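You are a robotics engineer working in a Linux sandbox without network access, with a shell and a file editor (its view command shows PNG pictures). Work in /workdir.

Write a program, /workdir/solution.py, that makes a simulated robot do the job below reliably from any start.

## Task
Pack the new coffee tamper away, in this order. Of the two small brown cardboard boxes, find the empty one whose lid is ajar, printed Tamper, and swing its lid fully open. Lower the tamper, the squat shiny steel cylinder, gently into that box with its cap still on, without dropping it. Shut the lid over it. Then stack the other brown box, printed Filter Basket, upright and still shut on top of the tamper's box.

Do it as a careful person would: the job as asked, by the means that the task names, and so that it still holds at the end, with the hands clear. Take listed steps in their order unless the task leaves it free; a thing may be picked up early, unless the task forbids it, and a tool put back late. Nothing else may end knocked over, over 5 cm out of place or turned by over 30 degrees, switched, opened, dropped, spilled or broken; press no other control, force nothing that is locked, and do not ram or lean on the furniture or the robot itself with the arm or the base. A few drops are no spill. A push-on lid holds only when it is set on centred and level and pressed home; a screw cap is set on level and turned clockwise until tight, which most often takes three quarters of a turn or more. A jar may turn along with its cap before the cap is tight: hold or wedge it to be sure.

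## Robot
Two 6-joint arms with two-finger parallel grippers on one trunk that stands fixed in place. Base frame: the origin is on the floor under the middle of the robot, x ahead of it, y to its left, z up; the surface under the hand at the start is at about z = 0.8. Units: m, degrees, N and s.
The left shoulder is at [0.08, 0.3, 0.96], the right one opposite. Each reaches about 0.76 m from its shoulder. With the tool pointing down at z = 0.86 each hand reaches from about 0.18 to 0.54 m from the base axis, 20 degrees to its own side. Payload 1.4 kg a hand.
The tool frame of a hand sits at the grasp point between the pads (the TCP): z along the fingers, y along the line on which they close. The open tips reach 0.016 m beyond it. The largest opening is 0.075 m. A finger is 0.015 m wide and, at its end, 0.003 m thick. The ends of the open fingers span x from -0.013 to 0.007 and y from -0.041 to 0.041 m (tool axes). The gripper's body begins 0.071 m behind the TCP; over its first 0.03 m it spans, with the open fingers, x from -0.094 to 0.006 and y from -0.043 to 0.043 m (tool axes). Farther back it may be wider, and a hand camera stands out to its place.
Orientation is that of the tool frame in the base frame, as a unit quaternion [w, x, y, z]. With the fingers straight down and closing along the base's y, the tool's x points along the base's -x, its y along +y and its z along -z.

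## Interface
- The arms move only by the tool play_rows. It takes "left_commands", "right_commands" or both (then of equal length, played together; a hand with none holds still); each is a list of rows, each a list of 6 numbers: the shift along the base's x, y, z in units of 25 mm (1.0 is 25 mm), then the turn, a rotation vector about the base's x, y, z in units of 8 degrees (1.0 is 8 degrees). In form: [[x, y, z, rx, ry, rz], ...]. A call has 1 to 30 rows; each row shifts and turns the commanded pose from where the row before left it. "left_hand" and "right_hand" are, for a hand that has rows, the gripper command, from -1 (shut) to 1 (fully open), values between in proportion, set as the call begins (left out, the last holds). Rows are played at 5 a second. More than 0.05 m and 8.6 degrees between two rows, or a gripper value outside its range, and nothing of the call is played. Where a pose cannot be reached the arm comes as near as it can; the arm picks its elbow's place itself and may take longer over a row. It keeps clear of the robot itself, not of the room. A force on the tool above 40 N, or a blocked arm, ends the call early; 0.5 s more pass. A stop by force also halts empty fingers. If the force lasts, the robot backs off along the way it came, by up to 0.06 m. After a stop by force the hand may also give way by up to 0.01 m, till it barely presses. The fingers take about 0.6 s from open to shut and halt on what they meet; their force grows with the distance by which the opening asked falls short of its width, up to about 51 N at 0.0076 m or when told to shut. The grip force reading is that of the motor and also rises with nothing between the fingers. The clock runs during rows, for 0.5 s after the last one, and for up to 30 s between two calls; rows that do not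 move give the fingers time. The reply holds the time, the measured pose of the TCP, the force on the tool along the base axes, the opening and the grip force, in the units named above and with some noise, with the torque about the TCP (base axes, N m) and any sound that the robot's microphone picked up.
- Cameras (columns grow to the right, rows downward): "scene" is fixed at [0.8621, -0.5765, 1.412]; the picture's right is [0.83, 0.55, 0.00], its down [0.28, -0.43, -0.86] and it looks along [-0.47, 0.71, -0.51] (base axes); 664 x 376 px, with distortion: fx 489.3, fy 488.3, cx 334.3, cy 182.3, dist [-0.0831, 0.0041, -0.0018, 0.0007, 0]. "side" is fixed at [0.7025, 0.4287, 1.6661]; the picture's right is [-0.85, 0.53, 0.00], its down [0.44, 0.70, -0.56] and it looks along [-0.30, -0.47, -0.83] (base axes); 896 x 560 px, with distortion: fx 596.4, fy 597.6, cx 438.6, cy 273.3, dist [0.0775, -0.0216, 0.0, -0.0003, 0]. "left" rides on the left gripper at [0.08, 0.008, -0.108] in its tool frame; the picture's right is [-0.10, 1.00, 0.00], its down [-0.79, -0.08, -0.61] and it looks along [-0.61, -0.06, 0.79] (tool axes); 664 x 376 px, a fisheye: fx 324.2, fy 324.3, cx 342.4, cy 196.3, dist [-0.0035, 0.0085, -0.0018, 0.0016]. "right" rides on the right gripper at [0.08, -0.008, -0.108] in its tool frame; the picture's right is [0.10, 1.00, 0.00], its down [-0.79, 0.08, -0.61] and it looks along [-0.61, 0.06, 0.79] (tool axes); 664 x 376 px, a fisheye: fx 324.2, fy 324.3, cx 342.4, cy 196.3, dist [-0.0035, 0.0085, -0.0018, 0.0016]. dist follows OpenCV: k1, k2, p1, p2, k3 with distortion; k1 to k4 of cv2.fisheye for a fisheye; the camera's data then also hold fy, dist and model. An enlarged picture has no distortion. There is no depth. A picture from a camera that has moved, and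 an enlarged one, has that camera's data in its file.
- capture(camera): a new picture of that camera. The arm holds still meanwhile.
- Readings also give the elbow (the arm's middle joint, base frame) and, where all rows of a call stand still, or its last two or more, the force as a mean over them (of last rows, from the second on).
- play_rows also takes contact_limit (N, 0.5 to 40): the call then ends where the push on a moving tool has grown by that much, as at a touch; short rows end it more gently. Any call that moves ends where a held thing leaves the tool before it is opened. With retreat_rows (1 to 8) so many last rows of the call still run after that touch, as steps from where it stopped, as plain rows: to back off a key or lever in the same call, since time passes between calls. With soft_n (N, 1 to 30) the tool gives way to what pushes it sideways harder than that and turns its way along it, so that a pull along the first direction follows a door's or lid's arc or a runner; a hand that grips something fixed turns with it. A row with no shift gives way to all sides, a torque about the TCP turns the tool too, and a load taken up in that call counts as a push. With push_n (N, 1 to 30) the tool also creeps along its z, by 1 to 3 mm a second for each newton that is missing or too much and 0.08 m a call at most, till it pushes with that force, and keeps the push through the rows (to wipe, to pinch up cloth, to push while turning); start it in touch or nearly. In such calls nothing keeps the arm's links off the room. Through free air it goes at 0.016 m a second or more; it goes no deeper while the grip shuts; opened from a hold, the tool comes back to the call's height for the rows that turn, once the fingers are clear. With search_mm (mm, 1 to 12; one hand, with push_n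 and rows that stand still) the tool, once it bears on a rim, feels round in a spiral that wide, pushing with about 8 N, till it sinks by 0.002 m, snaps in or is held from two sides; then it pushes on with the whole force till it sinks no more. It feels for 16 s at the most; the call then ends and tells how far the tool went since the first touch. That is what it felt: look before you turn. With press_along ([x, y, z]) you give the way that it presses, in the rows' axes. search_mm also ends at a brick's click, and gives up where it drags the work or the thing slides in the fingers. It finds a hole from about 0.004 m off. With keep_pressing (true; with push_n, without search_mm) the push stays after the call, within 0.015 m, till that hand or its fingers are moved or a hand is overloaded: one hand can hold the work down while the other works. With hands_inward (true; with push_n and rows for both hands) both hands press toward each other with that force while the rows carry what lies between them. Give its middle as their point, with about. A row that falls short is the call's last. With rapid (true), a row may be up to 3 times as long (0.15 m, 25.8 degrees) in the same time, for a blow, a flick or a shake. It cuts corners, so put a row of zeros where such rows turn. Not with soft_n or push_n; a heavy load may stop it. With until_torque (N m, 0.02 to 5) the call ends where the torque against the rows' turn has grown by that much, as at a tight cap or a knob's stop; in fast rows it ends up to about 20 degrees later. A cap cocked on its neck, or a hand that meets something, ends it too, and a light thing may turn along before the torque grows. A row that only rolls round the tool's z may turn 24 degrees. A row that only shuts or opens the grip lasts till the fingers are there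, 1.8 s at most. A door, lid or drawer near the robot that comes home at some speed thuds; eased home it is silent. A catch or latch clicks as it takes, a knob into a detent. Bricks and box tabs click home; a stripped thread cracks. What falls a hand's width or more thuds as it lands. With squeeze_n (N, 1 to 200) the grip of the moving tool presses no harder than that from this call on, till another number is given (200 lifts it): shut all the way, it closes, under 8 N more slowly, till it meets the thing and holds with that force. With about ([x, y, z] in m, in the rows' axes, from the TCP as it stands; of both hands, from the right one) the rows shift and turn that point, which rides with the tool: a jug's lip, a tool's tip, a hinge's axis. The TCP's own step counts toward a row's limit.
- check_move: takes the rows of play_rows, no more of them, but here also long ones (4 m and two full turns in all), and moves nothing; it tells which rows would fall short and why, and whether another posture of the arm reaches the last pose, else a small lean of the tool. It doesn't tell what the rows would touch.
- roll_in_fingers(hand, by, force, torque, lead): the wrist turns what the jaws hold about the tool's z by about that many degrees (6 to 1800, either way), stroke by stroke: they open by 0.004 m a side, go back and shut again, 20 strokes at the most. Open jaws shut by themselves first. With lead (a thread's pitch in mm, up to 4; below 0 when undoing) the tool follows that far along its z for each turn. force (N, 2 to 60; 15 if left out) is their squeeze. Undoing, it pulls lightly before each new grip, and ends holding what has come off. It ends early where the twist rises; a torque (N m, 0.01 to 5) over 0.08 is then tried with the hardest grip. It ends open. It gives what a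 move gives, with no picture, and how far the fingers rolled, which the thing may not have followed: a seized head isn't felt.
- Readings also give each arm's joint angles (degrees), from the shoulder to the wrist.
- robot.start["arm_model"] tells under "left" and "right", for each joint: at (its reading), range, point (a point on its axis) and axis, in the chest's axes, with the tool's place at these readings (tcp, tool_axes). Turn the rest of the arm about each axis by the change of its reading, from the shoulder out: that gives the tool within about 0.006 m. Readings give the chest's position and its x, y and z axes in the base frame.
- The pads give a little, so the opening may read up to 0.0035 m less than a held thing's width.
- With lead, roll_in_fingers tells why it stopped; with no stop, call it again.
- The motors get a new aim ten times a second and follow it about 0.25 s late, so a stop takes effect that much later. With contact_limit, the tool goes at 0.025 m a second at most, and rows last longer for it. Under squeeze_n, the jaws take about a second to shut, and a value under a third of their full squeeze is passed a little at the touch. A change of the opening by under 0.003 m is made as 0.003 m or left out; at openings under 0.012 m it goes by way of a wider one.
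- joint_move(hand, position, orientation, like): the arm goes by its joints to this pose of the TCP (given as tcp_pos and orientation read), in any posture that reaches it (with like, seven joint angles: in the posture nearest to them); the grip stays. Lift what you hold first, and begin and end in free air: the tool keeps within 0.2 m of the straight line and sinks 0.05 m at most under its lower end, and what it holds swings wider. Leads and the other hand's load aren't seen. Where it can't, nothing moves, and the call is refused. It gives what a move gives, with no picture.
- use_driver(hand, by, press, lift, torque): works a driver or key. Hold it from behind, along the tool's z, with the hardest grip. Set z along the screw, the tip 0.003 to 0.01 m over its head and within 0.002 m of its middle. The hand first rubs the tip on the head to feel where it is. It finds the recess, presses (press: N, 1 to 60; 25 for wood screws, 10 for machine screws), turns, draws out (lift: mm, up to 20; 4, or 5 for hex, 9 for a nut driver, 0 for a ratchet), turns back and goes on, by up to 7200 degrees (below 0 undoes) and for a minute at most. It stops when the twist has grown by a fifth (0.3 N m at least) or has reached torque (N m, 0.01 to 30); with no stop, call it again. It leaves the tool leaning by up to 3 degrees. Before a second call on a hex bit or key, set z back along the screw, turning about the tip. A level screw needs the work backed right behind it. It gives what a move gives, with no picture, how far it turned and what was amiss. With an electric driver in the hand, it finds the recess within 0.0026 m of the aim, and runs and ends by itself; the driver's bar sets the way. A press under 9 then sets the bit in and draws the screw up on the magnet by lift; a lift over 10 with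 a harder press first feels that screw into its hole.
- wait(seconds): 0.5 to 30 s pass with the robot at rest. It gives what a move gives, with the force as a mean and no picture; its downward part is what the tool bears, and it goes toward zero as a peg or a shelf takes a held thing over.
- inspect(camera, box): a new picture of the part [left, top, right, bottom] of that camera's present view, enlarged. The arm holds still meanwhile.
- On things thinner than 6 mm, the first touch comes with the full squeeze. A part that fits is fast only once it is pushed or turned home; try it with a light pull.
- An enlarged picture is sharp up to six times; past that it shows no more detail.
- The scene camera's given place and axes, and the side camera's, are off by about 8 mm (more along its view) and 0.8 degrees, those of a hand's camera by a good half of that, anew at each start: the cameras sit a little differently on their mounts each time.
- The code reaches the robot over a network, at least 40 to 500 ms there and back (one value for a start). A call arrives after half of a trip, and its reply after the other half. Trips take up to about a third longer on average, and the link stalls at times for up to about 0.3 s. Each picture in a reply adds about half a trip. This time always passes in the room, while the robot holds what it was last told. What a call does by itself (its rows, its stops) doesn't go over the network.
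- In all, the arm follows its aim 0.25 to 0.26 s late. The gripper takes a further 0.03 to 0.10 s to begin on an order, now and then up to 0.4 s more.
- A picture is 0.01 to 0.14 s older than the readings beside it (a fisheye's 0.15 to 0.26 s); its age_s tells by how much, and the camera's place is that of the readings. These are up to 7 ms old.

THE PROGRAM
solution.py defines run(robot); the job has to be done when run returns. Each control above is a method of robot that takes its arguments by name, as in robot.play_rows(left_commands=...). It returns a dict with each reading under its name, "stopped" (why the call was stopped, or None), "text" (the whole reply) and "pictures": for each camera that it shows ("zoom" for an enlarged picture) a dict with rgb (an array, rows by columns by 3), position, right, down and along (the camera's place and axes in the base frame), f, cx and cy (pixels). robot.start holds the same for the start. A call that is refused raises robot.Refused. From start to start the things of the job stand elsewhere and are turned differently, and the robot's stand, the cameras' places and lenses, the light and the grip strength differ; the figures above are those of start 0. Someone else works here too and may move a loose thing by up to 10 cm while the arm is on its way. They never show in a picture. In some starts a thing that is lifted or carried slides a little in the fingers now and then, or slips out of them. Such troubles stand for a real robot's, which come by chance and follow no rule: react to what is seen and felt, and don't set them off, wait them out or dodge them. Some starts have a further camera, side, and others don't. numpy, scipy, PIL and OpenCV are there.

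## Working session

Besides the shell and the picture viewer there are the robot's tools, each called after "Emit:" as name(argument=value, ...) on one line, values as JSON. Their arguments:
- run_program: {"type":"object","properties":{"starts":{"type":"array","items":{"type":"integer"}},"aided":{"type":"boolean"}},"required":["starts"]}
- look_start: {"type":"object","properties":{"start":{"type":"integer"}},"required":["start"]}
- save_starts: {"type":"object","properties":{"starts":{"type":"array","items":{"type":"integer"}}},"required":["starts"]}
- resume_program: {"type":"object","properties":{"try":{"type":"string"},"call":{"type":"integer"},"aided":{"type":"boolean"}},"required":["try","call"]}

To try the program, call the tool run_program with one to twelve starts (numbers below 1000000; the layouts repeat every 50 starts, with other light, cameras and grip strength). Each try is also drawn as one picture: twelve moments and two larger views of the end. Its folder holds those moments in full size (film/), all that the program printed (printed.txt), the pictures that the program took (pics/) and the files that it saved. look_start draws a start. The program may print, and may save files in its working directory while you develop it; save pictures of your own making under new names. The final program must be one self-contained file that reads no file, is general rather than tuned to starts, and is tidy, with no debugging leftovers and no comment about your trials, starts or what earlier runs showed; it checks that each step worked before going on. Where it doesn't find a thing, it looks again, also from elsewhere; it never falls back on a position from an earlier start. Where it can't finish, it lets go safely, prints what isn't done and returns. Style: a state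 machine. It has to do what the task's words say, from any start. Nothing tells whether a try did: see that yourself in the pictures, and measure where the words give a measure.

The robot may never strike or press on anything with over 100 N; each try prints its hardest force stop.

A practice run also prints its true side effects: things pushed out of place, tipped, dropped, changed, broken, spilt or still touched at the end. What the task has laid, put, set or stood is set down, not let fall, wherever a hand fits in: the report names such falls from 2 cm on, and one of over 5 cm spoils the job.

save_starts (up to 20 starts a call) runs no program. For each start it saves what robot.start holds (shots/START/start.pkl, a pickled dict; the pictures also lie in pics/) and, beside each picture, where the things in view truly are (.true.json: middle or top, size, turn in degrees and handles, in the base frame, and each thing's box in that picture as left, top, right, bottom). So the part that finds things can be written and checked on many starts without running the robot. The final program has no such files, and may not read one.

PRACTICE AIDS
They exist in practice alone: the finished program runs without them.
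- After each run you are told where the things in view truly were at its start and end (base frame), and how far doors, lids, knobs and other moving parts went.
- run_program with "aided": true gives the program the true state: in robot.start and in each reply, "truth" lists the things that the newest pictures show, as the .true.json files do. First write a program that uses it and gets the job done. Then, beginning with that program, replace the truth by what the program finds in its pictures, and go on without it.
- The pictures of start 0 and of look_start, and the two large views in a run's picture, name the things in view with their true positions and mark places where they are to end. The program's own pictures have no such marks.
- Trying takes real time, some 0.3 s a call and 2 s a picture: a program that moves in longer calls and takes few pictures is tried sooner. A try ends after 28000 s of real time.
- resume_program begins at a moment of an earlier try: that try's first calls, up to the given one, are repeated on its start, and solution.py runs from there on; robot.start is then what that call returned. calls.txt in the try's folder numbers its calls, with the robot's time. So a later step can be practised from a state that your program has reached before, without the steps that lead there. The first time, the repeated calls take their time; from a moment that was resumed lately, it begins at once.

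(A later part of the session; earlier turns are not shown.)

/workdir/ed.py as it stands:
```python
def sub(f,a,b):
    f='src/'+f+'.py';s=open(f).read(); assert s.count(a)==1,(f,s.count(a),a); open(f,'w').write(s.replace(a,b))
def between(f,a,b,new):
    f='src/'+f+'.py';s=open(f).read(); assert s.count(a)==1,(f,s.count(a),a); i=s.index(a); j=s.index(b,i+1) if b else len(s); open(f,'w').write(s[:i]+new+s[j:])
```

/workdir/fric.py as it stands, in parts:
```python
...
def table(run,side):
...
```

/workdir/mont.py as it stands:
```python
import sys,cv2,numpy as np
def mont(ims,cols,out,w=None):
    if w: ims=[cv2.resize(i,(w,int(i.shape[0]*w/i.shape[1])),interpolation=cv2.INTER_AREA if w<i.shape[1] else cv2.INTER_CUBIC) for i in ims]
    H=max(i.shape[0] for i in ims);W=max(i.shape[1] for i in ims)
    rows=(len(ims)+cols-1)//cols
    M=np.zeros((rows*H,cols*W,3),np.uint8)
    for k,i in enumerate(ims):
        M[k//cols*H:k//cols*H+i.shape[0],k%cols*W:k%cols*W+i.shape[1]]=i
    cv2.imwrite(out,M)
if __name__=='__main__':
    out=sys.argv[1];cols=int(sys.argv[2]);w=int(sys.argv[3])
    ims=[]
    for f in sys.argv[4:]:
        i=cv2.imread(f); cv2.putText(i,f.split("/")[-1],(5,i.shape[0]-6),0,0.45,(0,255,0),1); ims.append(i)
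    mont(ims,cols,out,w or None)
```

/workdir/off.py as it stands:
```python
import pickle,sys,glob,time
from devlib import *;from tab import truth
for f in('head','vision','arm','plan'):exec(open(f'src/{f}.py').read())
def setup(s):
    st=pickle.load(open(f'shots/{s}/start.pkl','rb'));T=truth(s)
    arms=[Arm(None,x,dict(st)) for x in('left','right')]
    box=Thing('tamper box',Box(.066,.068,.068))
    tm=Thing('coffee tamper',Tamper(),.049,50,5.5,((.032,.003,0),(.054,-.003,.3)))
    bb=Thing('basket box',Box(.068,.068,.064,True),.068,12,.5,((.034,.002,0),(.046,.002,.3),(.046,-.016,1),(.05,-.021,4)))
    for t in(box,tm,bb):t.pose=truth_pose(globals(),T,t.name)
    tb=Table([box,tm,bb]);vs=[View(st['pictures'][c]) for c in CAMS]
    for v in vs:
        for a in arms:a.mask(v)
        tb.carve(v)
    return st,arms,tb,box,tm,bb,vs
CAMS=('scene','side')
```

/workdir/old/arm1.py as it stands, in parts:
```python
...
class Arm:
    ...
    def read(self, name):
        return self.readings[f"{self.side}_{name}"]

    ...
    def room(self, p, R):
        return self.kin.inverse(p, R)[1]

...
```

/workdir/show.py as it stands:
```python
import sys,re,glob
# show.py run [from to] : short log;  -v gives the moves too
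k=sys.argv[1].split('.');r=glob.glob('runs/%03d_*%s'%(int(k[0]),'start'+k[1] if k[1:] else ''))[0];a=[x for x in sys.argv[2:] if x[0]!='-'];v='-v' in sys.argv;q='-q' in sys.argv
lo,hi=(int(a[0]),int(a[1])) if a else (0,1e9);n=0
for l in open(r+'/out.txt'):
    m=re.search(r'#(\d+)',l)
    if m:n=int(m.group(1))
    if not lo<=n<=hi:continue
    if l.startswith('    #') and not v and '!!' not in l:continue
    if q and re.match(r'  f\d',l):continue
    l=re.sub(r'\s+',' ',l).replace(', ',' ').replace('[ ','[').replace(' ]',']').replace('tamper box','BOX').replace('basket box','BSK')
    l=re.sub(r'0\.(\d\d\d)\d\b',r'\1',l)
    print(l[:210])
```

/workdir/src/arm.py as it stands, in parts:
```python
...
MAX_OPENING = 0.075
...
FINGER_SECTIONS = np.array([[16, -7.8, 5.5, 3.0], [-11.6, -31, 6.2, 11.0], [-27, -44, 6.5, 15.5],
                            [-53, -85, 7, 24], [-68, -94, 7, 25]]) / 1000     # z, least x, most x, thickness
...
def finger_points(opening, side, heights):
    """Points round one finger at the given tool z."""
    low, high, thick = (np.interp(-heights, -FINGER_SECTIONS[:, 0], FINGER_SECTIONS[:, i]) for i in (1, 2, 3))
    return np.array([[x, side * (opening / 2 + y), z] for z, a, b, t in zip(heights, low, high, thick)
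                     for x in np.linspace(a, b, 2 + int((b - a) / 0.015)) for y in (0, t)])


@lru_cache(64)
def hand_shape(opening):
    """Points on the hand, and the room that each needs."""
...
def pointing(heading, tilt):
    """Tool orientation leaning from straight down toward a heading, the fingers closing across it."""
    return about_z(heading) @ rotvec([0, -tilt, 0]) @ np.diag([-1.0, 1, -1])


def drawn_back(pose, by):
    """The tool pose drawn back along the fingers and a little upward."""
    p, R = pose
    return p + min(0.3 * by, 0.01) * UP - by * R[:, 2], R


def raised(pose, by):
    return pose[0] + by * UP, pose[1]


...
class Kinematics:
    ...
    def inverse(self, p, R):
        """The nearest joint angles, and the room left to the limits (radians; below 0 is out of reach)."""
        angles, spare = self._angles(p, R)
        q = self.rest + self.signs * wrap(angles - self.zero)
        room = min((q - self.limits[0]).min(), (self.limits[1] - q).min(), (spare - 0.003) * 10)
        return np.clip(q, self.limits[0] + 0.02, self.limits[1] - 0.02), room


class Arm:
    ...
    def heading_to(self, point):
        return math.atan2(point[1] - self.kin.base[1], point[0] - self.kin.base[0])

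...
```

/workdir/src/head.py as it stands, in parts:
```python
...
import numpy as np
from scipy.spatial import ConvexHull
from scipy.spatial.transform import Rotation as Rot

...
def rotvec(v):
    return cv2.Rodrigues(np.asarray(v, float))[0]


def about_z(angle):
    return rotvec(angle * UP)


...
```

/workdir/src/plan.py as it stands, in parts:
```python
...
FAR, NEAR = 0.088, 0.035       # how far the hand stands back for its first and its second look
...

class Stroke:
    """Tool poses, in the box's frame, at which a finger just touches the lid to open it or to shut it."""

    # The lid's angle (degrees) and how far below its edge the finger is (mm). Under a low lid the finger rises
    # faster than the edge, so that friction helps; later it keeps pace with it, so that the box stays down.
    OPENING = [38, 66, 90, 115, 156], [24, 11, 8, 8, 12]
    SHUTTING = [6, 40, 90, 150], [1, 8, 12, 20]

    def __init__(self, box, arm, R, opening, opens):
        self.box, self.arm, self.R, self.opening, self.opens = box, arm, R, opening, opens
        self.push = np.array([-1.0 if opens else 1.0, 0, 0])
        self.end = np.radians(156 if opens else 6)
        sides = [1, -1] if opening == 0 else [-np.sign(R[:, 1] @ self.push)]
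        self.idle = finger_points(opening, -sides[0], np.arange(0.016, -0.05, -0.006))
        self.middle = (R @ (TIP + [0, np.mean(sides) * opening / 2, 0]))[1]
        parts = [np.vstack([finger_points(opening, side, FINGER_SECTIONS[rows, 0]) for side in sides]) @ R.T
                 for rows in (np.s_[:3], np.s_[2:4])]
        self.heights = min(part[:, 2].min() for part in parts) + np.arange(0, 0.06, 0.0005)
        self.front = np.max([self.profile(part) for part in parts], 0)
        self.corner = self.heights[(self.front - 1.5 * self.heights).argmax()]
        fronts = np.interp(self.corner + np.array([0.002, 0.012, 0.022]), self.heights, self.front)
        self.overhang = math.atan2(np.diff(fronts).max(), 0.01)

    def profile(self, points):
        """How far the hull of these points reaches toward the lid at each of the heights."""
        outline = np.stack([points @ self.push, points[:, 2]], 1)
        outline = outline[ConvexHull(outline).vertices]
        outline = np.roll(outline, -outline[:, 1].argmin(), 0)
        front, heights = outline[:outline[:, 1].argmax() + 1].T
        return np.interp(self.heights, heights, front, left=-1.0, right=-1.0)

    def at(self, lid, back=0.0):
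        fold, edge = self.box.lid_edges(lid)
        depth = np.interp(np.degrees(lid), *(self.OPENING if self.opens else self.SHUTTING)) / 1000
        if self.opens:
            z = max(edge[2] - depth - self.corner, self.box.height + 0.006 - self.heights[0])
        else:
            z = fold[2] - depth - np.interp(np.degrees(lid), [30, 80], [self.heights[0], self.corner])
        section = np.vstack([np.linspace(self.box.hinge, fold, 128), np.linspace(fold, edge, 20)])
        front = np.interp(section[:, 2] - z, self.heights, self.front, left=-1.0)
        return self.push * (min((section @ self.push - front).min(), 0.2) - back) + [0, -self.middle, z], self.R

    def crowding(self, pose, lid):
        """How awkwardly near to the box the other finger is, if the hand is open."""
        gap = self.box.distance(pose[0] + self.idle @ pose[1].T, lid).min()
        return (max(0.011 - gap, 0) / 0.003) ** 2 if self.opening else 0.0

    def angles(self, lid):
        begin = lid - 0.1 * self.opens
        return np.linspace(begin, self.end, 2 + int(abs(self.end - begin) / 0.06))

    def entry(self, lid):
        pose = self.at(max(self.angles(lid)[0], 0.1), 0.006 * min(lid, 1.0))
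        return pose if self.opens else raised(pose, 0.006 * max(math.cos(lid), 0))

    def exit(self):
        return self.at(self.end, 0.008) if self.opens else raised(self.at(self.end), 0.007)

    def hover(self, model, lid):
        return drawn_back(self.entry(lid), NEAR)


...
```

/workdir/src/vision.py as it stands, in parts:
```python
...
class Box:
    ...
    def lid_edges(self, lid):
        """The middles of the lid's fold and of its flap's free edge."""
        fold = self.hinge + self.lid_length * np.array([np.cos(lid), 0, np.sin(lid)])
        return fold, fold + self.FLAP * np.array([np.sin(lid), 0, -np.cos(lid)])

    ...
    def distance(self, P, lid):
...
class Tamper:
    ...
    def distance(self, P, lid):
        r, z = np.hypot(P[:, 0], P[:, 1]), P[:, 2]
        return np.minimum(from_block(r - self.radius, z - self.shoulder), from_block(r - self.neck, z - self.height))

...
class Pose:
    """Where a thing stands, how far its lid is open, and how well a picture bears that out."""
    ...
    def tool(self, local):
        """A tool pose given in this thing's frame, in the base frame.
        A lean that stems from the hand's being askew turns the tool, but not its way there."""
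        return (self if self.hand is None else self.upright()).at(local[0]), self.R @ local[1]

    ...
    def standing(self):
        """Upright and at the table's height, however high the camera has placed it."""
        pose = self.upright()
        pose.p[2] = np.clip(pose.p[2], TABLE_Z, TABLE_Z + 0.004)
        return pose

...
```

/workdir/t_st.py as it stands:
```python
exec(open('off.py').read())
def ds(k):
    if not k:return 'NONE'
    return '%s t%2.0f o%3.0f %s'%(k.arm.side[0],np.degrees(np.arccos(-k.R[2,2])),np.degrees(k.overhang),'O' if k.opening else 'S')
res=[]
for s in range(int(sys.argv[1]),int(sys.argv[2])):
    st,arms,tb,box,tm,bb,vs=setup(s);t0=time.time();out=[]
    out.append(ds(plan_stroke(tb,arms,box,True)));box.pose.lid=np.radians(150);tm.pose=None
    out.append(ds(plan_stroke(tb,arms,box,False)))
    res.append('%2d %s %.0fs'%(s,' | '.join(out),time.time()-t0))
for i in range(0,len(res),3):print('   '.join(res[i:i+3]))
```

```bash
cd /workdir; python3 show.py 23.21 6 66 | cut -c1-150 | head -44;  python3 show.py 23.13 20 34 -v | cut -c1-150 | head -20
```

```text
== SURVEY #6 
 f0 #8 rec BOX [7.834e+02 -2.000e-01 7.917e+02] yaw 96.5 tilt [-0. 0.1] lid 58.0 m0.19 s0.32 l0.48 v1.00 ERR [196.4 212. -8.3] y18.5 l13.7 
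 f1 #8 rec BSK [805.7 31.4 793.4] yaw 45.4 tilt [-0.1 -1.5] lid 0.0 m0.18 s0.32 l0.50 v1.00 ERR [284.5 -242.1 -6.7] y-20.6 l0.0 
 f2 #9 rec BOX [514.4 273.1 793.6] yaw -114.2 tilt [0.9 0.5] lid 32.9 m0.80 s0.80 l0.77 v1.00 ERR [-71.6 485.7 -6.4] y-12.2 l-11.4 
 f3 #9 rec BSK [515.9 274.8 805.1] yaw -24.0 tilt [0.3 0.1] lid 0.0 m0.91 s0.91 l0.50 v1.00 ERR [-4.8 2.9 5.1] y0.0 l0.0 
 f4 #10 rec BOX [580.6 -211.6 801.3] yaw 168.7 tilt [0.5 0.] lid 43.9 m0.79 s0.85 l0.79 v1.00 ERR [-5.8 0.4 1.3] y0.7 l-0.4 
 f5 #10 rec BSK [580.8 -219.1 790.2] yaw 78.9 tilt [-0.3 -3.4] lid 0.0 m0.67 s0.75 l0.50 v1.00 ERR [59.5 -494.6 -9.9] y12.9 l0.0 
 f6 #11 rec BOX [225.4 -265.5 795.2] yaw -0.1 tilt [-0. 0.] lid 60.7 m0.01 s0.29 l0.63 v1.00 ERR [-361.6 -53.5 -4.8] y11.9 l16.4 
 f7 #11 rec BSK [242.3 -262. 803.7] yaw 44.8 tilt [-0.6 -0.5] lid 0.0 m0.00 s0.10 l0.50 v1.00 ERR [-279.3 -534.5 3.7] y-21.2 l0.0 
 f8 #12 rec BOX [203.5 -64.6 761.9] yaw -0.3 tilt [3.6 0.] lid 64.2 m0.00 s0.37 l0.62 v1.00 ERR [-379.8 147.4 -38.2] y11.7 l19.9 
 f9 #12 rec BSK [239.8 -69. 800.5] yaw -1.7 tilt [0. 0.1] lid 0.0 m0.00 s0.09 l0.50 v1.00 ERR [-281.2 -340.9 0.5] y22.3 l0.0 
 f10 #13 rec tamper [695.4 8. 804.4] yaw 0.0 tilt [0.2 0.2] lid 0.0 m0.78 s0.78 l0.50 v1.00 ERR [-5.4 0.2 -0.6] y0.0 l0.0 
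 f11 #15 rec BSK [820.7 73.2 783.3] yaw -0.1 tilt [-0.4 -2.5] lid 0.0 m0.14 s0.30 l0.50 v1.00 ERR [299.3 -201.3 -16.7] y23.9 l0.0 
 f12 #16 rec BSK [590.7 -174.3 777.4] yaw -11.8 tilt [1.2 -0.3] lid 0.0 m0.53 s0.67 l0.50 v1.00 ERR [70.9 -446.6 -22.6] y12.2 l0.0 
 f13 #17 rec BSK [571.2 -236.2 800.] yaw 67.3 tilt [0.5 0.6] lid 0.0 m0.18 s0.38 l0.50 v1.00 ERR [50.8 -507.5 0.] y1.3 l0.0 
 f14 #18 rec BSK [226.9 299.7 814.6] yaw 89.6 tilt [0.8 2.5] lid 0.0 m0.09 s0.46 l0.50 v0.94 ERR [-293.2 30.3 14.6] y23.6 l0.0 
 f15 #20 rec BSK [847.3 14.2 801.9] yaw 74.2 tilt [3.8 -0.3] lid 0.0 m0.22 s0.49 l0.50 v0.73 ERR [338.6 -258.8 38.3] y8.2 l0.0 
 f16 #20 rec BSK [798.8 -116.1 796.5] yaw 52.1 tilt [1.5 -0.5] lid 0.0 m0.17 s0.41 l0.50 v1.00 ERR [282.9 -389.8 11.3] y-13.9 l0.0 
 f17 #20 rec BSK [493.2 -461.1 810.] yaw 18.6 tilt [-3.7 -4.9] lid 0.0 m0.29 s0.65 l0.50 v0.71 ERR [-39.2 -748.2 54.2] y42.6 l0.0 
 f18 #22 rec BSK [851.4 12. 802.6] yaw 38.7 tilt [3.6 -1.9] lid 0.0 m0.24 s0.54 l0.50 v0.72 ERR [342.5 -266.5 35.5] y-27.3 l0.0 
 f19 #22 rec BSK [669.6 -319.1 795.] yaw 67.8 tilt [4.2 -0.5] lid 0.0 m0.36 s0.56 l0.50 v0.63 ERR [163.6 -593. 19.6] y1.8 l0.0 
 f20 #22 rec BSK [806.3 -111.6 795.4] yaw 55.5 tilt [4.6 0.5] lid 0.0 m0.22 s0.51 l0.50 v1.00 ERR [301.3 -381.8 26.5] y-10.5 l0.0 
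 f21 #22 rec BSK [571.9 -181.7 798.8] yaw -15.1 tilt [1.7 -5.] lid 0.0 m0.52 s0.69 l0.50 v0.90 ERR [56.6 -470.8 32.4] y8.9 l0.0 
 f22 #24 rec BSK [862.4 27.1 783.9] yaw 66.4 tilt [-0.5 -2.3] lid 0.0 m0.22 s0.45 l0.50 v1.00 ERR [339.2 -253.9 -16.9] y0.4 l0.0 
 f23 #24 rec BSK [844.8 -161.7 789.9] yaw 48.3 tilt [2.7 -2.2] lid 0.0 m0.16 s0.48 l0.50 v1.00 ERR [333.6 -441.6 16.8] y-17.7 l0.0 
 f24 #24 rec BSK [585.3 -188.4 796.5] yaw -14.3 tilt [1.3 -5.2] lid 0.0 m0.46 s0.65 l0.50 v1.00 ERR [68.8 -478.6 25.3] y9.7 l0.0 
 f25 #24 rec BSK [659.5 -322.7 796.2] yaw 69.9 tilt [8.2 -3.] lid 0.0 m0.22 s0.44 l0.50 v1.00 ERR [165.6 -604.7 44.3] y3.9 l0.0 
 f26 #24 rec BSK [798. -412.6 801.7] yaw 38.6 tilt [-3.6 -2.4] lid 0.0 m0.16 s0.48 l0.50 v1.00 ERR [263.9 -693.3 4.1] y-27.4 l0.0 
 f27 #27 rec BSK [875. 43.1 799.5] yaw 21.0 tilt [0.1 -0.3] lid 0.0 m0.31 s0.49 l0.50 v0.70 ERR [354.2 -230. -0.9] y45.0 l0.0 
 f28 #27 rec BSK [562. -213.8 813.4] yaw 76.6 tilt [0.1 -0.3] lid 0.0 m0.63 s0.73 l0.50 v0.59 ERR [41.2 -486.8 13.8] y10.6 l0.0 
 f29 #27 rec BSK [228.4 240.8 829.6] yaw 87.4 tilt [-0.1 2.] lid 0.0 m0.32 s0.43 l0.50 v0.91 ERR [-292.9 -25.1 44.7] y21.4 l0.0 
 f30 #27 rec BSK [219.2 132.8 813.8] yaw -3.4 tilt [1. -4.] lid 0.0 m0.38 s0.56 l0.50 v1.00 ERR [-298.2 -153.6 -9.1] y20.6 l0.0 
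 f31 #27 rec BSK [245.3 438.4 813.] yaw -2.0 tilt [-6. 0.9] lid 0.0 m0.32 s0.38 l0.50 v0.80 ERR [-295.2 169.2 30.4] y22.0 l0.0 
== OPEN_LID #28 
 plan ('left' 'tilt 30' 'over -8' 0.075) 
 f32 #30 fit BOX [509.4 283.1 805.5] yaw -114.1 tilt [2.2 -3.6] lid -0.4 m0.62 s0.62 l0.89 v0.93 ERR [-71.1 484.6 7.7] y-12.1 l-44.7 
 f33 #32 fit BOX [512.3 281.6 804.3] yaw -114.1 tilt [2.3 -3.8] lid -0.4 m0.64 s0.64 l0.85 v0.91 ERR [-69.1 484.2 5.4] y-12.1 l-44.7 
 f34 #34 fit BOX [516.2 277.8 800.5] yaw -113.1 tilt [2.1 -3.] lid -1.2 m0.58 s0.58 l0.65 v0.98 ERR [-67. 484.4 0.9] y-11.1 l-45.5 
 f35 #36 fit BOX [515.5 280.1 800.9] yaw -114.2 tilt [1.1 -3.2] lid -0.7 m0.53 s0.53 l0.71 v0.96 ERR [-69.6 486.6 1.] y-12.2 l-45.0 
OPEN_LID: the BOX isn't where it was last seen 
== RECOVER #36 
== SURVEY #40 
 f36 #42 rec BOX [516. 275. 802.8] yaw -113.9 tilt [0.6 0.7] lid 8.3 m0.92 s0.92 l0.93 v1.00 ERR [-70.4 487.7 2.8] y-11.9 l-36.0 
 f37 #43 rec tamper [695.3 8.4 805.1] yaw 0.0 tilt [0.2 0.3] lid 0.0 m0.77 s0.77 l0.50 v1.00 ERR [-5.5 0.7 0.1] y0.0 l0.0 
 #20 t49 r n3 [588 -210 929] lag [0.4 -0.7 3.8] F [-7.7 0.9 -0.6] op 000 0.0 | B[527 -188 834]/0 L44.3 [751 58 845]/180 
 f9 #21 fit BOX [531.2 -188.7 799.7] yaw 8.1 tilt [-4. -0.3] lid 43.4 m0.89 s0.89 l0.83 v1.00 ERR [-4.7 -1.4 3.8] y1.1 l-0.9 
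 #22 t51 r n3 [589 -210 0.934] lag [-0.2 0.7 -1.3] F [-3.5 1.0 -0.7] op 000 0.0 | B[527 -188 834]/0 L44.3 [751 58 845]/180 
 f10 #23 fit BOX [531.3 -189.2 799.4] yaw 8.0 tilt [-3.7 -0.3] lid 43.6 m0.86 s0.86 l0.85 v1.00 ERR [-4.4 -1.8 3.4] y1.0 l-0.7 
 #24 t54 r n9 [593 -188 895] lag [0. -0.2 -0.9] F [1.3 -0.8 1.3] op 000 0.1 | B[527 -188 834]/0 L44.3 [751 58 845]/180 
 f11 #25 fit BOX [528.7 -188.7 799.2] yaw 7.9 tilt [-3.8 -0.1] lid 43.7 m0.84 s0.84 l0.83 v1.00 ERR [-4.5 -1. 3.7] y0.9 l-0.6 
 #26 t57 r n13 [574 -190 921] lag [-0.4 -0.4 1.] F [6.8 -0.6 -0.1] op 000 0.1 | B[527 -188 834]/0 L44.3 [751 58 845]/180 
 #27 t60 r n8 [550 -193 0.94] lag [0.8 -0.1 -0.2] F [6.6 -1.5 0.1] op 000 0.0 | B[527 -188 834]/0 L44.3 [751 58 845]/180 
 #28 t62 r n7 [525 -198 942] lag [-0.6 1.5 0.1] F [10.3 -1.6 -0.5] op 000 0.0 | B[527 -188 834]/0 L44.3 [751 58 845]/180 
 #29 t64 r n7 [500 -198 0.933] lag [-0.7 -2.2 -0.2] F [3.8 -0.6 -0.7] op 000 0.0 | B[527 -188 834]/0 L44.3 [751 58 845]/180 
 #30 t66 r n8 [479 -203 912] lag [-0. 0.2 -0.3] F [5.8 -0.6 0.1] op 000 0.0 | B[527 -188 834]/0 L44.3 [751 58 845]/180 
 #31 t67 r n3 [484 -201 0.912] lag [2.6 -0.8 0.6] F [-4.6 1.1 -0.2] op 000 0.1 | B[527 -188 834]/0 L44.3 [751 58 845]/180 
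 #32 t70 r n8 [0.48 -236 960] lag [-1. 3.1 0.7] F [0.4 0.5 -1.5] op 000 0.1 | B[527 -188 834]/0 L44.3 [751 58 845]/180 
 f12 #33 fit BOX [533.9 -183.8 807.5] yaw 10.0 tilt [-5.2 -4.8] lid 116.4 m0.43 s0.52 l0.35 v0.81 ERR [-7.3 -8.9 -0.6] y3.0 l72.1 
OPEN_LID: the BOX isn't where it was last seen 
== RECOVER #33 
 #34 t73 r n7 [481 -237 960] lag [-1.2 1.3 -0.1] F [-3.8 2.2 1.1] op 000 0.0 | B[527 -188 834]/0 L44.3 [751 58 845]/180 
```

```bash
cd /workdir; R=runs/023_start21; python3 mont.py v/a.png 4 300 $R/fit_002.jpg $R/fit_003.jpg $R/fit_004.jpg $R/fit_005.jpg; python3 show.py 23.119 11 41 -v | cut -c1-150 | head -44
```

```text
 f6 #11 rec tamper [7.065e+02 -1.000e-01 8.013e+02] yaw 0.0 tilt [-0.5 -0.3] lid 0.0 m0.73 s0.73 l0.50 v1.00 ERR [5. -8.4 -3.7] y0.0 l0.0 
== OPEN_LID #12 
 plan ('right' 'tilt 53' 'over 8' 0.0) 
 #13 t32 r n24 [638 -221 965] lag [-0.4 0.8 3.2] F [-8.7 2.8 -0.7] op 075 0.0 | B[600 -146 834]/0 L44.3 [701 8 845]/180 
 #14 t38 r n7 [639 -221 965] lag [-1.4 1.1 2.4] F [-1.5 1.2 0.6] op 0.0 0.0 | B[600 -146 834]/0 L44.3 [701 8 845]/180 
 f7 #15 fit BOX [599.7 -143.2 800.7] yaw 3.3 tilt [3. -0.5] lid 44.8 m0.74 s0.74 l0.82 v1.00 ERR [8.2 1.5 -1.8] y-1.7 l0.5 
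 plan ('right' 'tilt 34' 'over 2' 0.0) 
 #16 t44 r n13 [635 -0.161 970] lag [1.9 -0.9 0.6] F [8.0 -0.3 0.6] op 0.0 0.0 | B[600 -146 834]/0 L44.3 [701 8 845]/180 
 f8 #17 fit BOX [603.4 -140.6 806.7] yaw 2.0 tilt [-0.3 0.8] lid 45.1 m0.84 s0.84 l0.81 v1.00 ERR [2.5 7.7 7.2] y-3.0 l0.8 
 #18 t47 r n9 [656 -145 935] lag [2.2 0.7 1.5] F [-8.1 -0.7 -0.8] op 0.0 0.0 | B[600 -146 834]/0 L44.3 [701 8 845]/180 
 #19 t49 r n3 [660 -145 937] lag [-1.7 -0.6 -1.2] F [-7.4 -1.6 -0.9] op 0.0 0.1 | B[600 -146 834]/0 L44.3 [701 8 845]/180 
 #20 t50 r n3 [659 -0.145 935] lag [0.1 -0.3 1.2] F [-3.3 -0.8 1.1] op 0.0 0.0 | B[600 -146 834]/0 L44.3 [701 8 845]/180 
 f9 #21 fit BOX [604.2 -140.1 802.1] yaw 2.6 tilt [-1.3 -1.1] lid 42.4 m0.82 s0.82 l0.78 v1.00 ERR [1.2 3.4 3.3] y-2.4 l-1.9 
 #22 t53 r n3 [657 -148 930] lag [-0. -0.1 2.2] F [7.9 1.3 -0.2] op 0.0 0.0 | B[600 -146 834]/0 L44.3 [701 8 845]/180 
 #23 t54 r n3 [657 -148 930] lag [0.1 0.1 1.7] F [5.5 1.5 -1.8] op 0.0 0.1 | B[600 -146 834]/0 L44.3 [701 8 845]/180 
 #24 t56 r n3 [657 -149 937] lag [-0.3 0.2 -4.8] F [5.1 1.6 0.5] op 0.0 0.1 | B[600 -146 834]/0 L44.3 [701 8 845]/180 
 #25 t58 r n3 [657 -149 933] lag [0.3 0.1 -0.3] F [-3.0 -0.7 1.3] op 0.0 0.1 | B[600 -146 834]/0 L44.3 [701 8 845]/180 
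 f10 #26 fit BOX [605.5 -142.6 802.3] yaw 2.3 tilt [-1.4 -1.2] lid 41.9 m0.85 s0.85 l0.76 v1.00 ERR [2.3 0.7 3.5] y-2.7 l-2.4 
 #27 t61 r n9 [676 -143 893] lag [0.1 -1. 0.6] F [-7.2 -1.1 0.1] op 0.0 0.1 | B[600 -146 834]/0 L44.3 [701 8 845]/180 
 f11 #28 fit BOX [603.8 -140.6 802.8] yaw 2.4 tilt [-0.3 -0.8] lid 44.1 m0.84 s0.84 l0.74 v0.84 ERR [3.3 4.1 3.2] y-2.6 l-0.2 
 #29 t65 r n8 [662 -142 897] lag [-0.9 1. -0.6] F [13.6 1.1 0.4] op 0.0 0.0 | B[600 -146 834]/0 L44.3 [701 8 845]/180 
 #30 t67 r n8 [638 -142 913] lag [-0.5 0.2 0.1] F [12.1 1.5 0.5] op 0.0 0.1 | B[600 -146 834]/0 L44.3 [701 8 845]/180 
 #31 t70 r n7 [0.612 -143 918] lag [-0.5 -0.5 -1.6] F [10.9 0.1 0.1] op 0.0 0.1 | B[590 -146 837]/6 L34.6 [701 8 845]/180 
 #32 t72 r n7 [0.585 -145 906] lag [1.3 0.6 0.4] F [9.4 0.1 -0.1] op 0.0 0.0 | B[571 -147 846]/31 L6.2 [701 8 845]/180 
 #33 t74 r n7 [572 -144 902] lag [-6.3 -1.2 -8.4] F [4.4 0.5 0.7] op 0.0 0.0 | B[563 -146 847]/41 L-0.0 [701 8 845]/180 !! ['heard: thud'] 
 #34 t76 r n3 [578 -144 900] lag [-4.1 -0.8 -6.8] F [-6.9 -1.8 1.8] op 0.0 0.1 | B[566 -146 847]/37 L-0.0 [701 8 845]/180 
 #35 t78 r n7 [538 -157 929] lag [9.5 0.7 15.] F [4.3 1.3 0.0] op 0.0 0.3 | B[524 -145 833]/90 L3.9 [701 8 845]/180 
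 f12 #36 fit BOX [581.7 -145.6 802.7] yaw -3.2 tilt [2.6 -0.] lid 186.8 m0.52 s0.52 l0.79 v0.93 ERR [63.4 -0.7 5.8] y-2.2 l182.9 
OPEN_LID: the BOX isn't where it was last seen 
== RECOVER #36 
 #37 t83 r n7 [527 -157 914] lag [10.5 0.2 15.1] F [4.4 1.0 0.1] op 0.0 0.1 | B[524 -145 833]/90 L3.9 [701 8 845]/180 
 #38 t85 r n7 [527 -157 914] lag [10.6 0.2 15.1] F [4.8 0.0 -0.5] op 0.0 0.1 | B[524 -145 833]/90 L3.9 [701 8 845]/180 
 #39 t88 r n9 [504 -169 965] lag [-0.4 0.8 1.5] F [1.0 -0.6 -1.8] op 0.0 0.1 | B[524 -145 833]/90 L3.9 [701 8 845]/180 
 #40 t93 r n24 [269 -321 992] lag [-0.9 0.7 -2.9] F [2.6 0.7 1.0] op 0.0 0.1 | B[524 -145 833]/90 L3.9 [701 8 845]/180 
== SURVEY #40 
```

View /workdir/v/a.png

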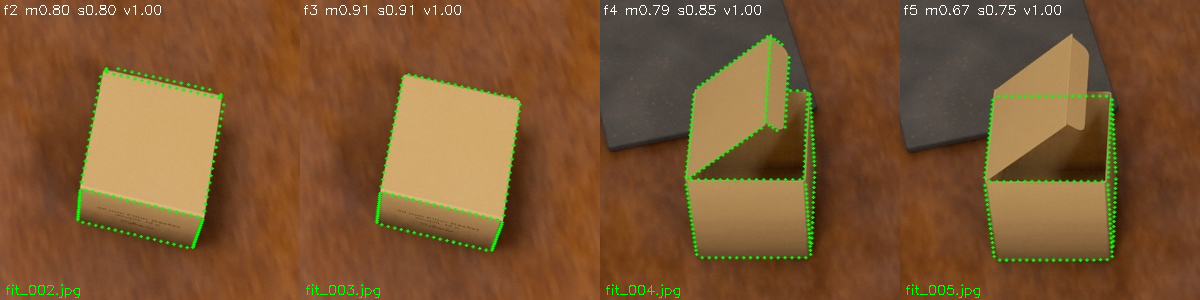

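```bash
cd /workdir; cat > e7.py <<'E'
from ed import *
between('plan','class Stroke:',None,'''class Stroke:
    """Tool poses, in the box's frame, at which a finger just touches the lid to open it or to shut it."""

    # The lid's angle (degrees) and how far below its edge the finger is (mm). Under a low lid the finger rises
    # faster than the edge, so that friction helps; later it keeps pace with it, so that the box stays down.
    OPENING = [38, 66, 90, 115, 156], [24, 11, 8, 8, 12]
    SHUTTING = [6, 40, 90, 150], [1, 8, 12, 20]

    def __init__(self, box, arm, R, opening, opens):
        self.box, self.arm, self.R, self.opening, self.opens = box, arm, R, opening, opens
        self.push = np.array([-1.0 if opens else 1.0, 0, 0])
        self.end = np.radians(156 if opens else 6)
        sides = [1, -1] if opening == 0 else [-np.sign(R[:, 1] @ self.push)]
        self.parts = [np.vstack([finger_part(opening, side, part) for side in sides]) @ R.T for part in (0, 1)]
        self.idle = np.vstack([finger_part(opening, -sides[0], part) for part in (0, 1)]) @ R.T
        points = np.vstack(self.parts)
        self.heights = points[:, 2].min() + np.arange(0, 0.06, 0.0005)
        self.front = self.profile(self.parts)
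        self.corner = self.heights[(self.front - 1.5 * self.heights).argmax()]
        fronts = np.interp(self.corner + np.array([0.002, 0.012, 0.022]), self.heights, self.front)
        self.overhang = math.atan2(np.diff(fronts).max(), 0.01)
        foremost = np.interp(points[:, 2], self.heights, self.front) - points @ self.push < 0.002
        touching = points[foremost & (points[:, 2] < self.corner + 0.012), 1]
        self.middle = (touching.min() + touching.max()) / 2

    def profile(self, parts):
        """How far these convex sets of points reach toward the lid at each of the heights."""
        fronts = [np.full(len(self.heights), -1.0)]
        for points in filter(len, parts):
            outline = cv2.convexHull(np.float32([points @ self.push, points[:, 2]]).T.copy())[:, 0]
            outline = np.roll(outline, -outline[:, 1].argmin(), 0)
            front, heights = outline[:outline[:, 1].argmax() + 1].T
            fronts.append(np.interp(self.heights + 1e-6, heights, front, left=-1.0, right=-1.0))
        return np.max(fronts, 0)

    @cached_property
    def inner_front(self):
        """The front of only as much of the finger as is well within the lid's width."""
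        return self.profile([part[abs(part[:, 1] - self.middle) < self.box.b - 0.008] for part in self.parts])

    def level(self, lid):
        fold, edge = self.box.lid_edges(lid)
        depth = np.interp(np.degrees(lid), *(self.OPENING if self.opens else self.SHUTTING)) / 1000
        if self.opens:
            return max(edge[2] - depth - self.corner, self.box.height + 0.006 - self.heights[0])
        return fold[2] - depth - np.interp(np.degrees(lid), [30, 80], [self.heights[0], self.corner])

    def advance(self, lid, front):
        """How far along the push the tool is where this front meets the lid."""
        fold, edge = self.box.lid_edges(lid)
        section = np.vstack([np.linspace(self.box.hinge, fold, 128), np.linspace(fold, edge, 20)])
        return min((section @ self.push - np.interp(section[:, 2] - self.level(lid), self.heights, front, left=-1.0)).min(), 0.2)

    def at(self, lid, back=0.0):
        return self.push * (self.advance(lid, self.front) - back) + [0, -self.middle, self.level(lid)], self.R

    def slant(self):
        """How unfit the finger's front is to push the lid: it may lean over it, or hang too low behind its corner."""
        return ((max(self.overhang + 0.17, 0) / (0.15 if self.opens else 0.3)) ** 2 + (max(-0.4 - self.overhang, 0) / 0.25) ** 2
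                + (max(self.corner - self.heights[0] - 0.005, 0) / (0.002 if self.opens else 0.008)) ** 2)

    def risk(self, lid, pose):
        """How likely the finger is to pass by the lid's side, or the other one to meet the box."""
        slack = self.advance(lid, self.inner_front) - self.advance(lid, self.front)
        gap = self.box.distance(pose[0] + self.idle, lid).min() if self.opening else np.inf
        return (slack / 0.002) ** 2 + (max(0.011 - gap, 0) / 0.003) ** 2

    def angles(self, lid):
        begin = lid - 0.1 * self.opens
        return np.linspace(begin, self.end, 2 + int(abs(self.end - begin) / 0.06))

    def entry(self, lid):
        pose = self.at(max(self.angles(lid)[0], 0.1), 0.006 * min(lid, 1.0))
        return pose if self.opens else raised(pose, 0.006 * max(math.cos(lid), 0))

    def exit(self):
        return self.at(self.end, 0.008) if self.opens else raised(self.at(self.end), 0.007)

    def hover(self, model, lid):
        return drawn_back(self.entry(lid), NEAR)


def plan_stroke(table, arms, thing, opens):
    """The stroke that pushes the lid most squarely and leaves the arm the most room."""
    box, options = thing.pose.standing(), []
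    for arm in arms:
        for lean, tilt, cant, turn in itertools.product(np.radians([0, -20, 20, -35, 35, -50, 50, -65, 65]),
                                                        np.radians(range(-10, 79, 8)),
                                                        (0, 0.25, 0.5) if opens else (0, -0.25), (0, 1, 2, 3)):
            heading = arm.heading_to(box.p) - box.yaw + lean
            R = about_z(heading) @ rotvec([0, -tilt, 0]) @ about_z(turn * np.pi / 2 - heading) @ pointing(0, 0)
            R = rotvec([0, cant, 0]) @ R
            if arm.kin.inverse(box.at([0, 0, 0.1]), box.R @ R)[1] < -0.3:
                continue
            for opening in (0.0, MAX_OPENING)[:1 + turn % 2]:
                stroke = Stroke(thing.model, arm, R, opening, opens)
                cost = stroke.slant() + (tilt / 1.1) ** 2 + abs(cant) + 0.3 * (abs(lean) + (turn % 2 == 0) + arm.resting)
                options.append((cost, len(options), stroke))
    best, least = None, np.inf
    for cost, _, stroke in sorted(options):
        if cost > least:
            break
        moments = [(lid, [stroke.at(lid)]) for lid in np.linspace(box.lid, stroke.end, 7)]
        moments += [(lid, [drawn_back(pose, by) for by in (0, 0.02, FAR)])
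                    for lid, pose in ((box.lid, stroke.entry(box.lid)), (stroke.end, stroke.exit()))]
        worst = 0.0
        for lid, poses in moments:
            near = [(thing, Pose(box.p, box.R, lid))]
            awkward = table.cost(stroke.arm, [box.tool(pose) for pose in poses], stroke.opening, near)
            worst = max(worst, awkward + stroke.risk(lid, poses[0]))
            if cost + worst >= least:
                break
        else:
            best, least = stroke, cost + worst
            best.cost = least
    return best
''')
sub('arm','''@lru_cache(64)
def hand_shape''','''@lru_cache(16)
def finger_part(opening, side, part):
    """Points on one of a finger's two convex parts, the first being its end."""
    ends = FINGER_SECTIONS[[0, 2, 3], 0]
    return finger_points(opening, side, np.linspace(ends[part], ends[part + 1], 10))


@lru_cache(64)
def hand_shape''')
sub('head','from scipy.spatial import ConvexHull\n','')
E
python3 e7.py; sed -i "s/return '%s t%2.0f o%3.0f %s'%(k.arm.side\[0\],np.degrees(np.arccos(-k.R\[2,2\])),np.degrees(k.overhang),'O' if k.opening else 'S')/return '%s t%2.0f o%3.0f %s c%4.1f'%(k.arm.side[0],np.degrees(np.arccos(-k.R[2,2])),np.degrees(k.overhang),'O' if k.opening else 'S',k.cost)/" t_st.py; python3 t_st.py 0 50; python3 - <<'E'
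exec(open('/workdir/off.py').read())
st,arms,*_=setup(0);k=arms[1].kin;print(np.degrees(k.limits).round(),np.degrees(k.rest),k.links,k.wrist,k.shoulder)
E
```

```text
 0 l t30 o-14 O c 0.4 | l t30 o -7 O c 0.6 1s    1 r t38 o-12 S c 0.6 | r t52 o  1 O c 2.2 1s    2 l t54 o -3 O c 2.0 | l t38 o-11 S c 0.6 1s
 3 l t47 o -9 O c 1.0 | r t22 o-21 O c 0.3 1s    4 r t22 o-10 O c 0.3 | r t22 o -6 O c 0.5 1s    5 r t22 o -8 O c 0.7 | r t22 o-11 O c 0.2 1s
 6 l t30 o-10 S c 0.4 | r t14 o -7 O c 0.2 1s    7 r t22 o-12 O c 0.3 | r t22 o -5 O c 0.5 1s    8 l t70 o -9 O c 2.1 | r t22 o -6 S c 0.4 1s
 9 r t22 o -9 O c 0.4 | r t22 o -8 O c 0.3 1s   10 r t30 o -9 O c 0.3 | r t22 o -4 O c 0.6 1s   11 l t70 o-10 O c 2.2 | r t22 o -6 S c 0.4 1s
12 r t22 o -9 O c 0.3 | r t22 o -4 O c 0.4 1s   13 l t70 o -9 O c 2.4 | r t22 o-21 O c 0.4 1s   14 r t22 o-11 O c 0.4 | r t22 o -6 O c 0.4 1s
15 l t30 o -9 O c 0.4 | r t14 o-14 O c 0.3 1s   16 l t62 o-16 O c 1.2 | r t30 o -8 S c 0.4 1s   17 l t62 o-10 O c 1.1 | r t22 o-15 O c 0.2 1s
18 r t30 o -7 O c 1.1 | r t22 o-15 O c 0.3 1s   19 r t30 o 16 O c19.9 | r t30 o-13 S c 0.5 1s   20 l t38 o-10 S c 0.4 | r t22 o-12 O c 0.2 1s
21 r t44 o -9 S c 0.7 | r t46 o 18 O c11.3 2s   22 r t30 o-13 S c 0.5 | r t40 o 42 S c11.3 2s   23 r t22 o-22 O c 0.4 | l t42 o-17 O c 1.0 1s
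24 r t22 o-19 O c 0.3 | l t38 o -5 O c 0.5 1s   25 r t22 o-10 O c 0.2 | l t38 o-11 S c 0.4 1s   26 r t31 o -9 O c 0.8 | r t30 o-11 O c 0.6 1s
27 r t30 o-11 O c 0.6 | r t22 o -7 O c 0.2 1s   28 r t30 o-13 S c 0.4 | r t14 o 12 O c 4.6 1s   29 r t22 o-21 O c 0.4 | l t46 o -5 O c 0.9 1s
30 r t30 o-11 O c 0.7 | r t30 o -8 O c 0.3 1s   31 r t18 o-11 O c 0.4 | r t14 o -7 O c 0.3 1s   32 l t46 o -8 S c 0.7 | r t14 o -9 O c 0.2 1s
33 r t38 o -7 O c 1.1 | r t30 o-17 O c 0.3 1s   34 r t22 o-22 O c 0.2 | r t14 o  8 O c 2.6 1s   35 r t30 o-12 O c 0.4 | l t22 o-18 O c 0.4 1s
36 l t38 o -7 O c 0.7 | r t22 o-20 O c 0.3 1s   37 r t38 o -7 O c 0.6 | r t38 o-11 O c 0.6 1s   38 r t18 o-11 O c 0.4 | r t14 o -7 O c 0.3 1s
39 l t46 o-11 S c 0.6 | r t22 o-10 O c 0.2 1s   40 r t37 o -4 O c 1.8 | r t22 o-18 O c 0.3 1s   41 r t22 o -9 O c 0.3 | r t22 o -3 O c 0.4 1s
42 r t22 o -7 O c 0.4 | r t22 o -5 O c 0.4 1s   43 r t30 o-12 O c 0.5 | r t30 o -9 O c 0.4 1s   44 l t32 o-11 O c 0.6 | r t14 o-14 O c 0.3 1s
45 r t22 o -8 O c 0.4 | r t22 o -9 O c 0.3 1s   46 r t22 o-11 O c 0.2 | r t30 o -5 O c 0.8 1s   47 r t22 o-22 O c 0.2 | r t14 o  9 O c 2.5 1s
48 l t38 o-14 O c 0.6 | r t22 o-18 O c 0.3 1s   49 r t39 o -9 O c 0.7 | l t30 o-12 S c 0.5 1s
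[[-148.  -88.    2.  -88.    2. -118.]
 [ 173.  118.  175.   88.  178.  118.]] [ 0.29 26.84 93.31 59.96 90.35 -0.25] [np.float64(0.26403855779033486), np.float64(0.25226004439863237), np.float64(0.07402392743464604)] [-4.40577553e-02 -2.74753986e-05 -1.66264550e-01] (np.float64(0.020000249998437525), np.float64(0.96))
```

```bash
cd /workdir; python3 show.py 23.16 133 150 -v | cut -c1-160 | head -24; python3 show.py 23.8 160 216 | cut -c1-150 | head -32
```

```text
 #133 t241 r n3 [0.582 -090 894] lag [0.3 -0.5 -0.1] F [-4.6 -2.6 -1.5] op 000 0.1 | B[575 -113 834]/0 L-0.0 [729 190 832]/0 
 #134 t243 r n7 [559 -0.096 944] lag [-0.2 -0.8 4.6] F [-5.1 -2.7 -3.4] op 000 0.1 | B[575 -113 834]/0 L-0.0 [729 190 832]/0 
 f41 #135 fit BOX [578.4 -118. 797.4] yaw 57.3 tilt [-0.5 3.8] lid 2.9 m0.71 s0.71 l0.63 v1.00 ERR [2.1 4.7 -3.8] y0.3 l2.9 
== PICK #135 
 plan ('left' 63 (0.046 -0.016 1.0) 0 'cost 3.4' None 'turn' 270) 
 #136 t249 r n20 [269 -320 993] lag [-0.4 -0.5 -3.3] F [1.2 0.7 1.0] op 000 0.2 | B[575 -113 834]/0 L-0.0 [729 190 832]/0 
 #137 t254 l n22 [645 139 900] lag [1.5 1.8 4.2] F [-4.5 1.8 0.9] op 075 0.1 | B[575 -113 834]/0 L-0.0 [729 190 832]/0 
 f42 #138 fit BSK [728.4 193.9 791.3] yaw 29.1 tilt [6.2 -0.1] lid 0.0 m0.85 s0.85 l0.50 v1.00 ERR [10.7 3.8 0.8] y0.1 l0.0 
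 #139 t258 l n16 [703 188 856] lag [16. -5.4 27.9] F [8.1 -2.8 -2.9] op 075 0.0 | B[575 -113 834]/0 L-0.0 [729 190 832]/0 
 #140 t260 l n9 [720 184 900] lag [-17. 3.5 -44.3] F [-11.9 4.6 1.6] op 075 0.1 | B[575 -113 834]/0 L-0.0 [729 190 832]/0 
PICK: something is in the way of the left hand 
== RECOVER #140 
 #141 t263 l n9 [710 189 0.906] lag [10.7 -4.4 -5.6] F [4.9 -2.3 -0.4] op 075 0.1 | B[575 -113 834]/0 L-0.0 [729 190 832]/0 
 #142 t264 l n4 [709 189 904] lag [11.3 -4.5 -3.8] F [3.7 -0.7 -0.6] op 075 0.1 | B[575 -113 834]/0 L-0.0 [729 190 832]/0 
 #143 t267 l n10 [669 167 0.922] lag [3.7 0.4 18.6] F [-3.0 2.4 -2.6] op 075 0.0 | B[575 -113 834]/0 L-0.0 [729 190 832]/0 
 #144 t272 l n22 [0.273 322 1.0037] lag [-4. -1.3 -13.7] F [1.5 0.3 2.5] op 075 0.1 | B[575 -113 834]/0 L-0.0 [729 190 832]/0 
== SURVEY #144 
 f43 #146 rec BOX [581.9 -113.7 786.9] yaw 57.8 tilt [0.6 0.2] lid 5.2 m0.80 s0.80 l0.82 v1.00 ERR [7.5 -0.4 -13.1] y0.8 l5.2 
 f44 #147 rec BSK [736.1 189. 795.8] yaw 29.4 tilt [-0.2 0.8] lid 0.0 m0.71 s0.77 l0.50 v1.00 ERR [6.9 -0.1 -4.2] y0.4 l0.0 
== SHUT_LID #148 
 plan ('right' 'tilt 30' 'over -7' 0.0) 
 #149 t278 r n19 [544 -110 968] lag [0.3 -0.1 1.7] F [-6.5 -2.4 -1.9] op 000 0.0 | B[575 -113 834]/0 L-0.0 [729 190 832]/0 
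 f45 #150 fit BOX [574.4 -116.7 801.6] yaw 57.8 tilt [0.5 2.6] lid -0.8 m0.74 s0.74 l0.83 v0.95 ERR [1. 3.9 1.8] y0.8 l-0.8 
 f57 #161 fit BSK [526.7 286.4 786.3] yaw 29.8 tilt [2.2 3.8] lid -0.0 m0.88 s0.88 l0.50 v0.62 ERR [10. 6.3 -13.6] y0.8 l-0.0 
== STACK #161 
 f58 #164 fit BSK [396.2 -88.1 914.8] yaw -75.9 tilt [3. -11.7] lid 0.0 m0.85 s0.85 l0.50 v0.61 ERR [1.3 4.8 -9.] y-0.9 l0.0 
 f59 #164 fit BOX [576. -194.8 825.2] yaw 6.8 tilt [2.4 -3.7] lid -0.6 m0.52 s0.52 l0.70 v0.90 ERR [57.9 -49. 39.2] y-4.2 l-0.6 
STACK: the BOX isn't where it was last seen 
== RECOVER #164 
 f60 #168 fit BSK [518.4 420.3 922.7] yaw -14.3 tilt [12.3 -3.1] lid 0.0 m0.88 s0.88 l0.50 v0.61 ERR [10.3 -6. -7.9] y-2.3 l0.0 
== SURVEY #168 
 f61 #170 rec BOX [519.7 -150.3 802.6] yaw 11.1 tilt [0. -0.] lid -1.6 m0.68 s0.73 l0.65 v1.00 ERR [-4.3 4.7 2.6] y0.1 l-1.6 
 plan ('left' 58 (0.046 0.002 0.3) 0 'cost 0.9' None 'turn' 270) 
== STACK #171 
 f62 #174 fit BSK [389. -91.4 905.3] yaw -80.6 tilt [3.1 -10.9] lid 0.0 m0.90 s0.90 l0.50 v0.59 ERR [0.2 5.1 -9.4] y-4.6 l0.0 
 f63 #174 fit BOX [506.1 -142.8 775.4] yaw 11.3 tilt [6.4 0.1] lid -0.2 m0.88 s0.92 l0.88 v0.29 ERR [2.4 12.4 -10.9] y0.3 l-0.2 
 f64 #176 fit BSK [397.9 -86.9 893.1] yaw -79.8 tilt [2.8 -10.7] lid 0.0 m0.90 s0.90 l0.50 v0.61 ERR [1.8 6.9 -9.6] y-4.8 l0.0 
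 f65 #176 fit BOX [510.8 -141.8 775.5] yaw 11.5 tilt [6.4 0.3] lid -0.2 m0.73 s0.73 l0.70 v0.44 ERR [5.9 14. -11.5] y0.5 l-0.2 
 f66 #178 fit BSK [523.9 -140.7 878.3] yaw -78.8 tilt [5.9 0.] lid 0.0 m0.90 s0.90 l0.50 v0.59 ERR [5. 13.4 -7.1] y-4.8 l0.0 
 f67 #192 fit BSK [517.8 -142.3 863.1] yaw -73.7 tilt [6.8 1.3] lid 0.0 m0.85 s0.85 l0.50 v0.75 ERR [4.4 13.4 -6.7] y-0.7 l0.0 
STACK: the BSK doesn't stand on the other 
== RECOVER #192 
== SURVEY #196 
 f68 #198 rec BOX [515.4 -154.6 793.2] yaw 11.6 tilt [-0.6 -1.2] lid 90.2 m0.37 s0.47 l0.38 v1.00 ERR [-9.2 -0.8 -6.9] y0.6 l90.2 
 f69 #199 rec BSK [510.3 -159.3 784.9] yaw -77.9 tilt [0.5 -0.2] lid 0.0 m0.45 s0.54 l0.50 v1.00 ERR [-16.2 -6.5 -84.1] y-4.9 l0.0 
 f70 #200 rec BOX [510.2 -162.9 849.] yaw -73.0 tilt [1.2 -0.5] lid 1.2 m0.47 s0.55 l0.91 v1.00 ERR [-12.6 -8.4 48.9] y6.0 l1.2 
 f71 #200 rec BSK [488.4 -203.1 805.] yaw 44.5 tilt [0. -0.5] lid 0.0 m0.18 s0.23 l0.50 v1.00 ERR [-38.6 -50.6 -64.] y27.5 l0.0 
 f72 #201 rec BOX [525.6 -163.2 795.2] yaw -129.2 tilt [0.7 0.2] lid 0.9 m0.30 s0.38 l0.40 v1.00 ERR [2.3 -8. -4.8] y39.8 l0.9 
 f73 #201 rec BSK [510.4 -159.2 785.1] yaw 12.0 tilt [0.6 -0.1] lid 0.0 m0.46 s0.54 l0.50 v1.00 ERR [-16. -6.3 -83.9] y-5.0 l0.0 
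 f74 #202 rec BOX [719.9 69.6 796.6] yaw -113.5 tilt [0.5 -0.2] lid 1.5 m0.24 s0.38 l0.41 v0.48 ERR [196.4 224.3 -3.4] y-34.5 l1.5 
 f75 #202 rec BSK [720.9 69.2 797.6] yaw 67.9 tilt [-0.2 0.1] lid 0.0 m0.19 s0.38 l0.50 v0.40 ERR [193.7 222.3 -71.4] y-39.1 l0.0 
 f76 #203 rec BOX [236.5 429.3 799.5] yaw -0.9 tilt [-0.5 -1.1] lid -1.4 m0.00 s0.36 l0.59 v1.00 ERR [-288. 583.1 -0.6] y-11.9 l-1.4 
 f77 #203 rec BSK [232.5 429.6 799.7] yaw -1.1 tilt [-0.8 -0.8] lid 0.0 m0.00 s0.27 l0.50 v1.00 ERR [-295.3 581.9 -69.4] y-18.1 l0.0 
 f78 #204 rec BOX [244.7 -44.3 802.4] yaw -0.2 tilt [-3.5 -0.2] lid -1.3 m0.00 s0.27 l0.41 v1.00 ERR [-282.9 110.5 2.3] y-11.2 l-1.3 
 f79 #204 rec BSK [243.5 -43.4 803.4] yaw -1.3 tilt [-0.4 -0.4] lid 0.0 m0.00 s0.14 l0.50 v1.00 ERR [-283.9 109.1 -65.6] y-18.3 l0.0 
```

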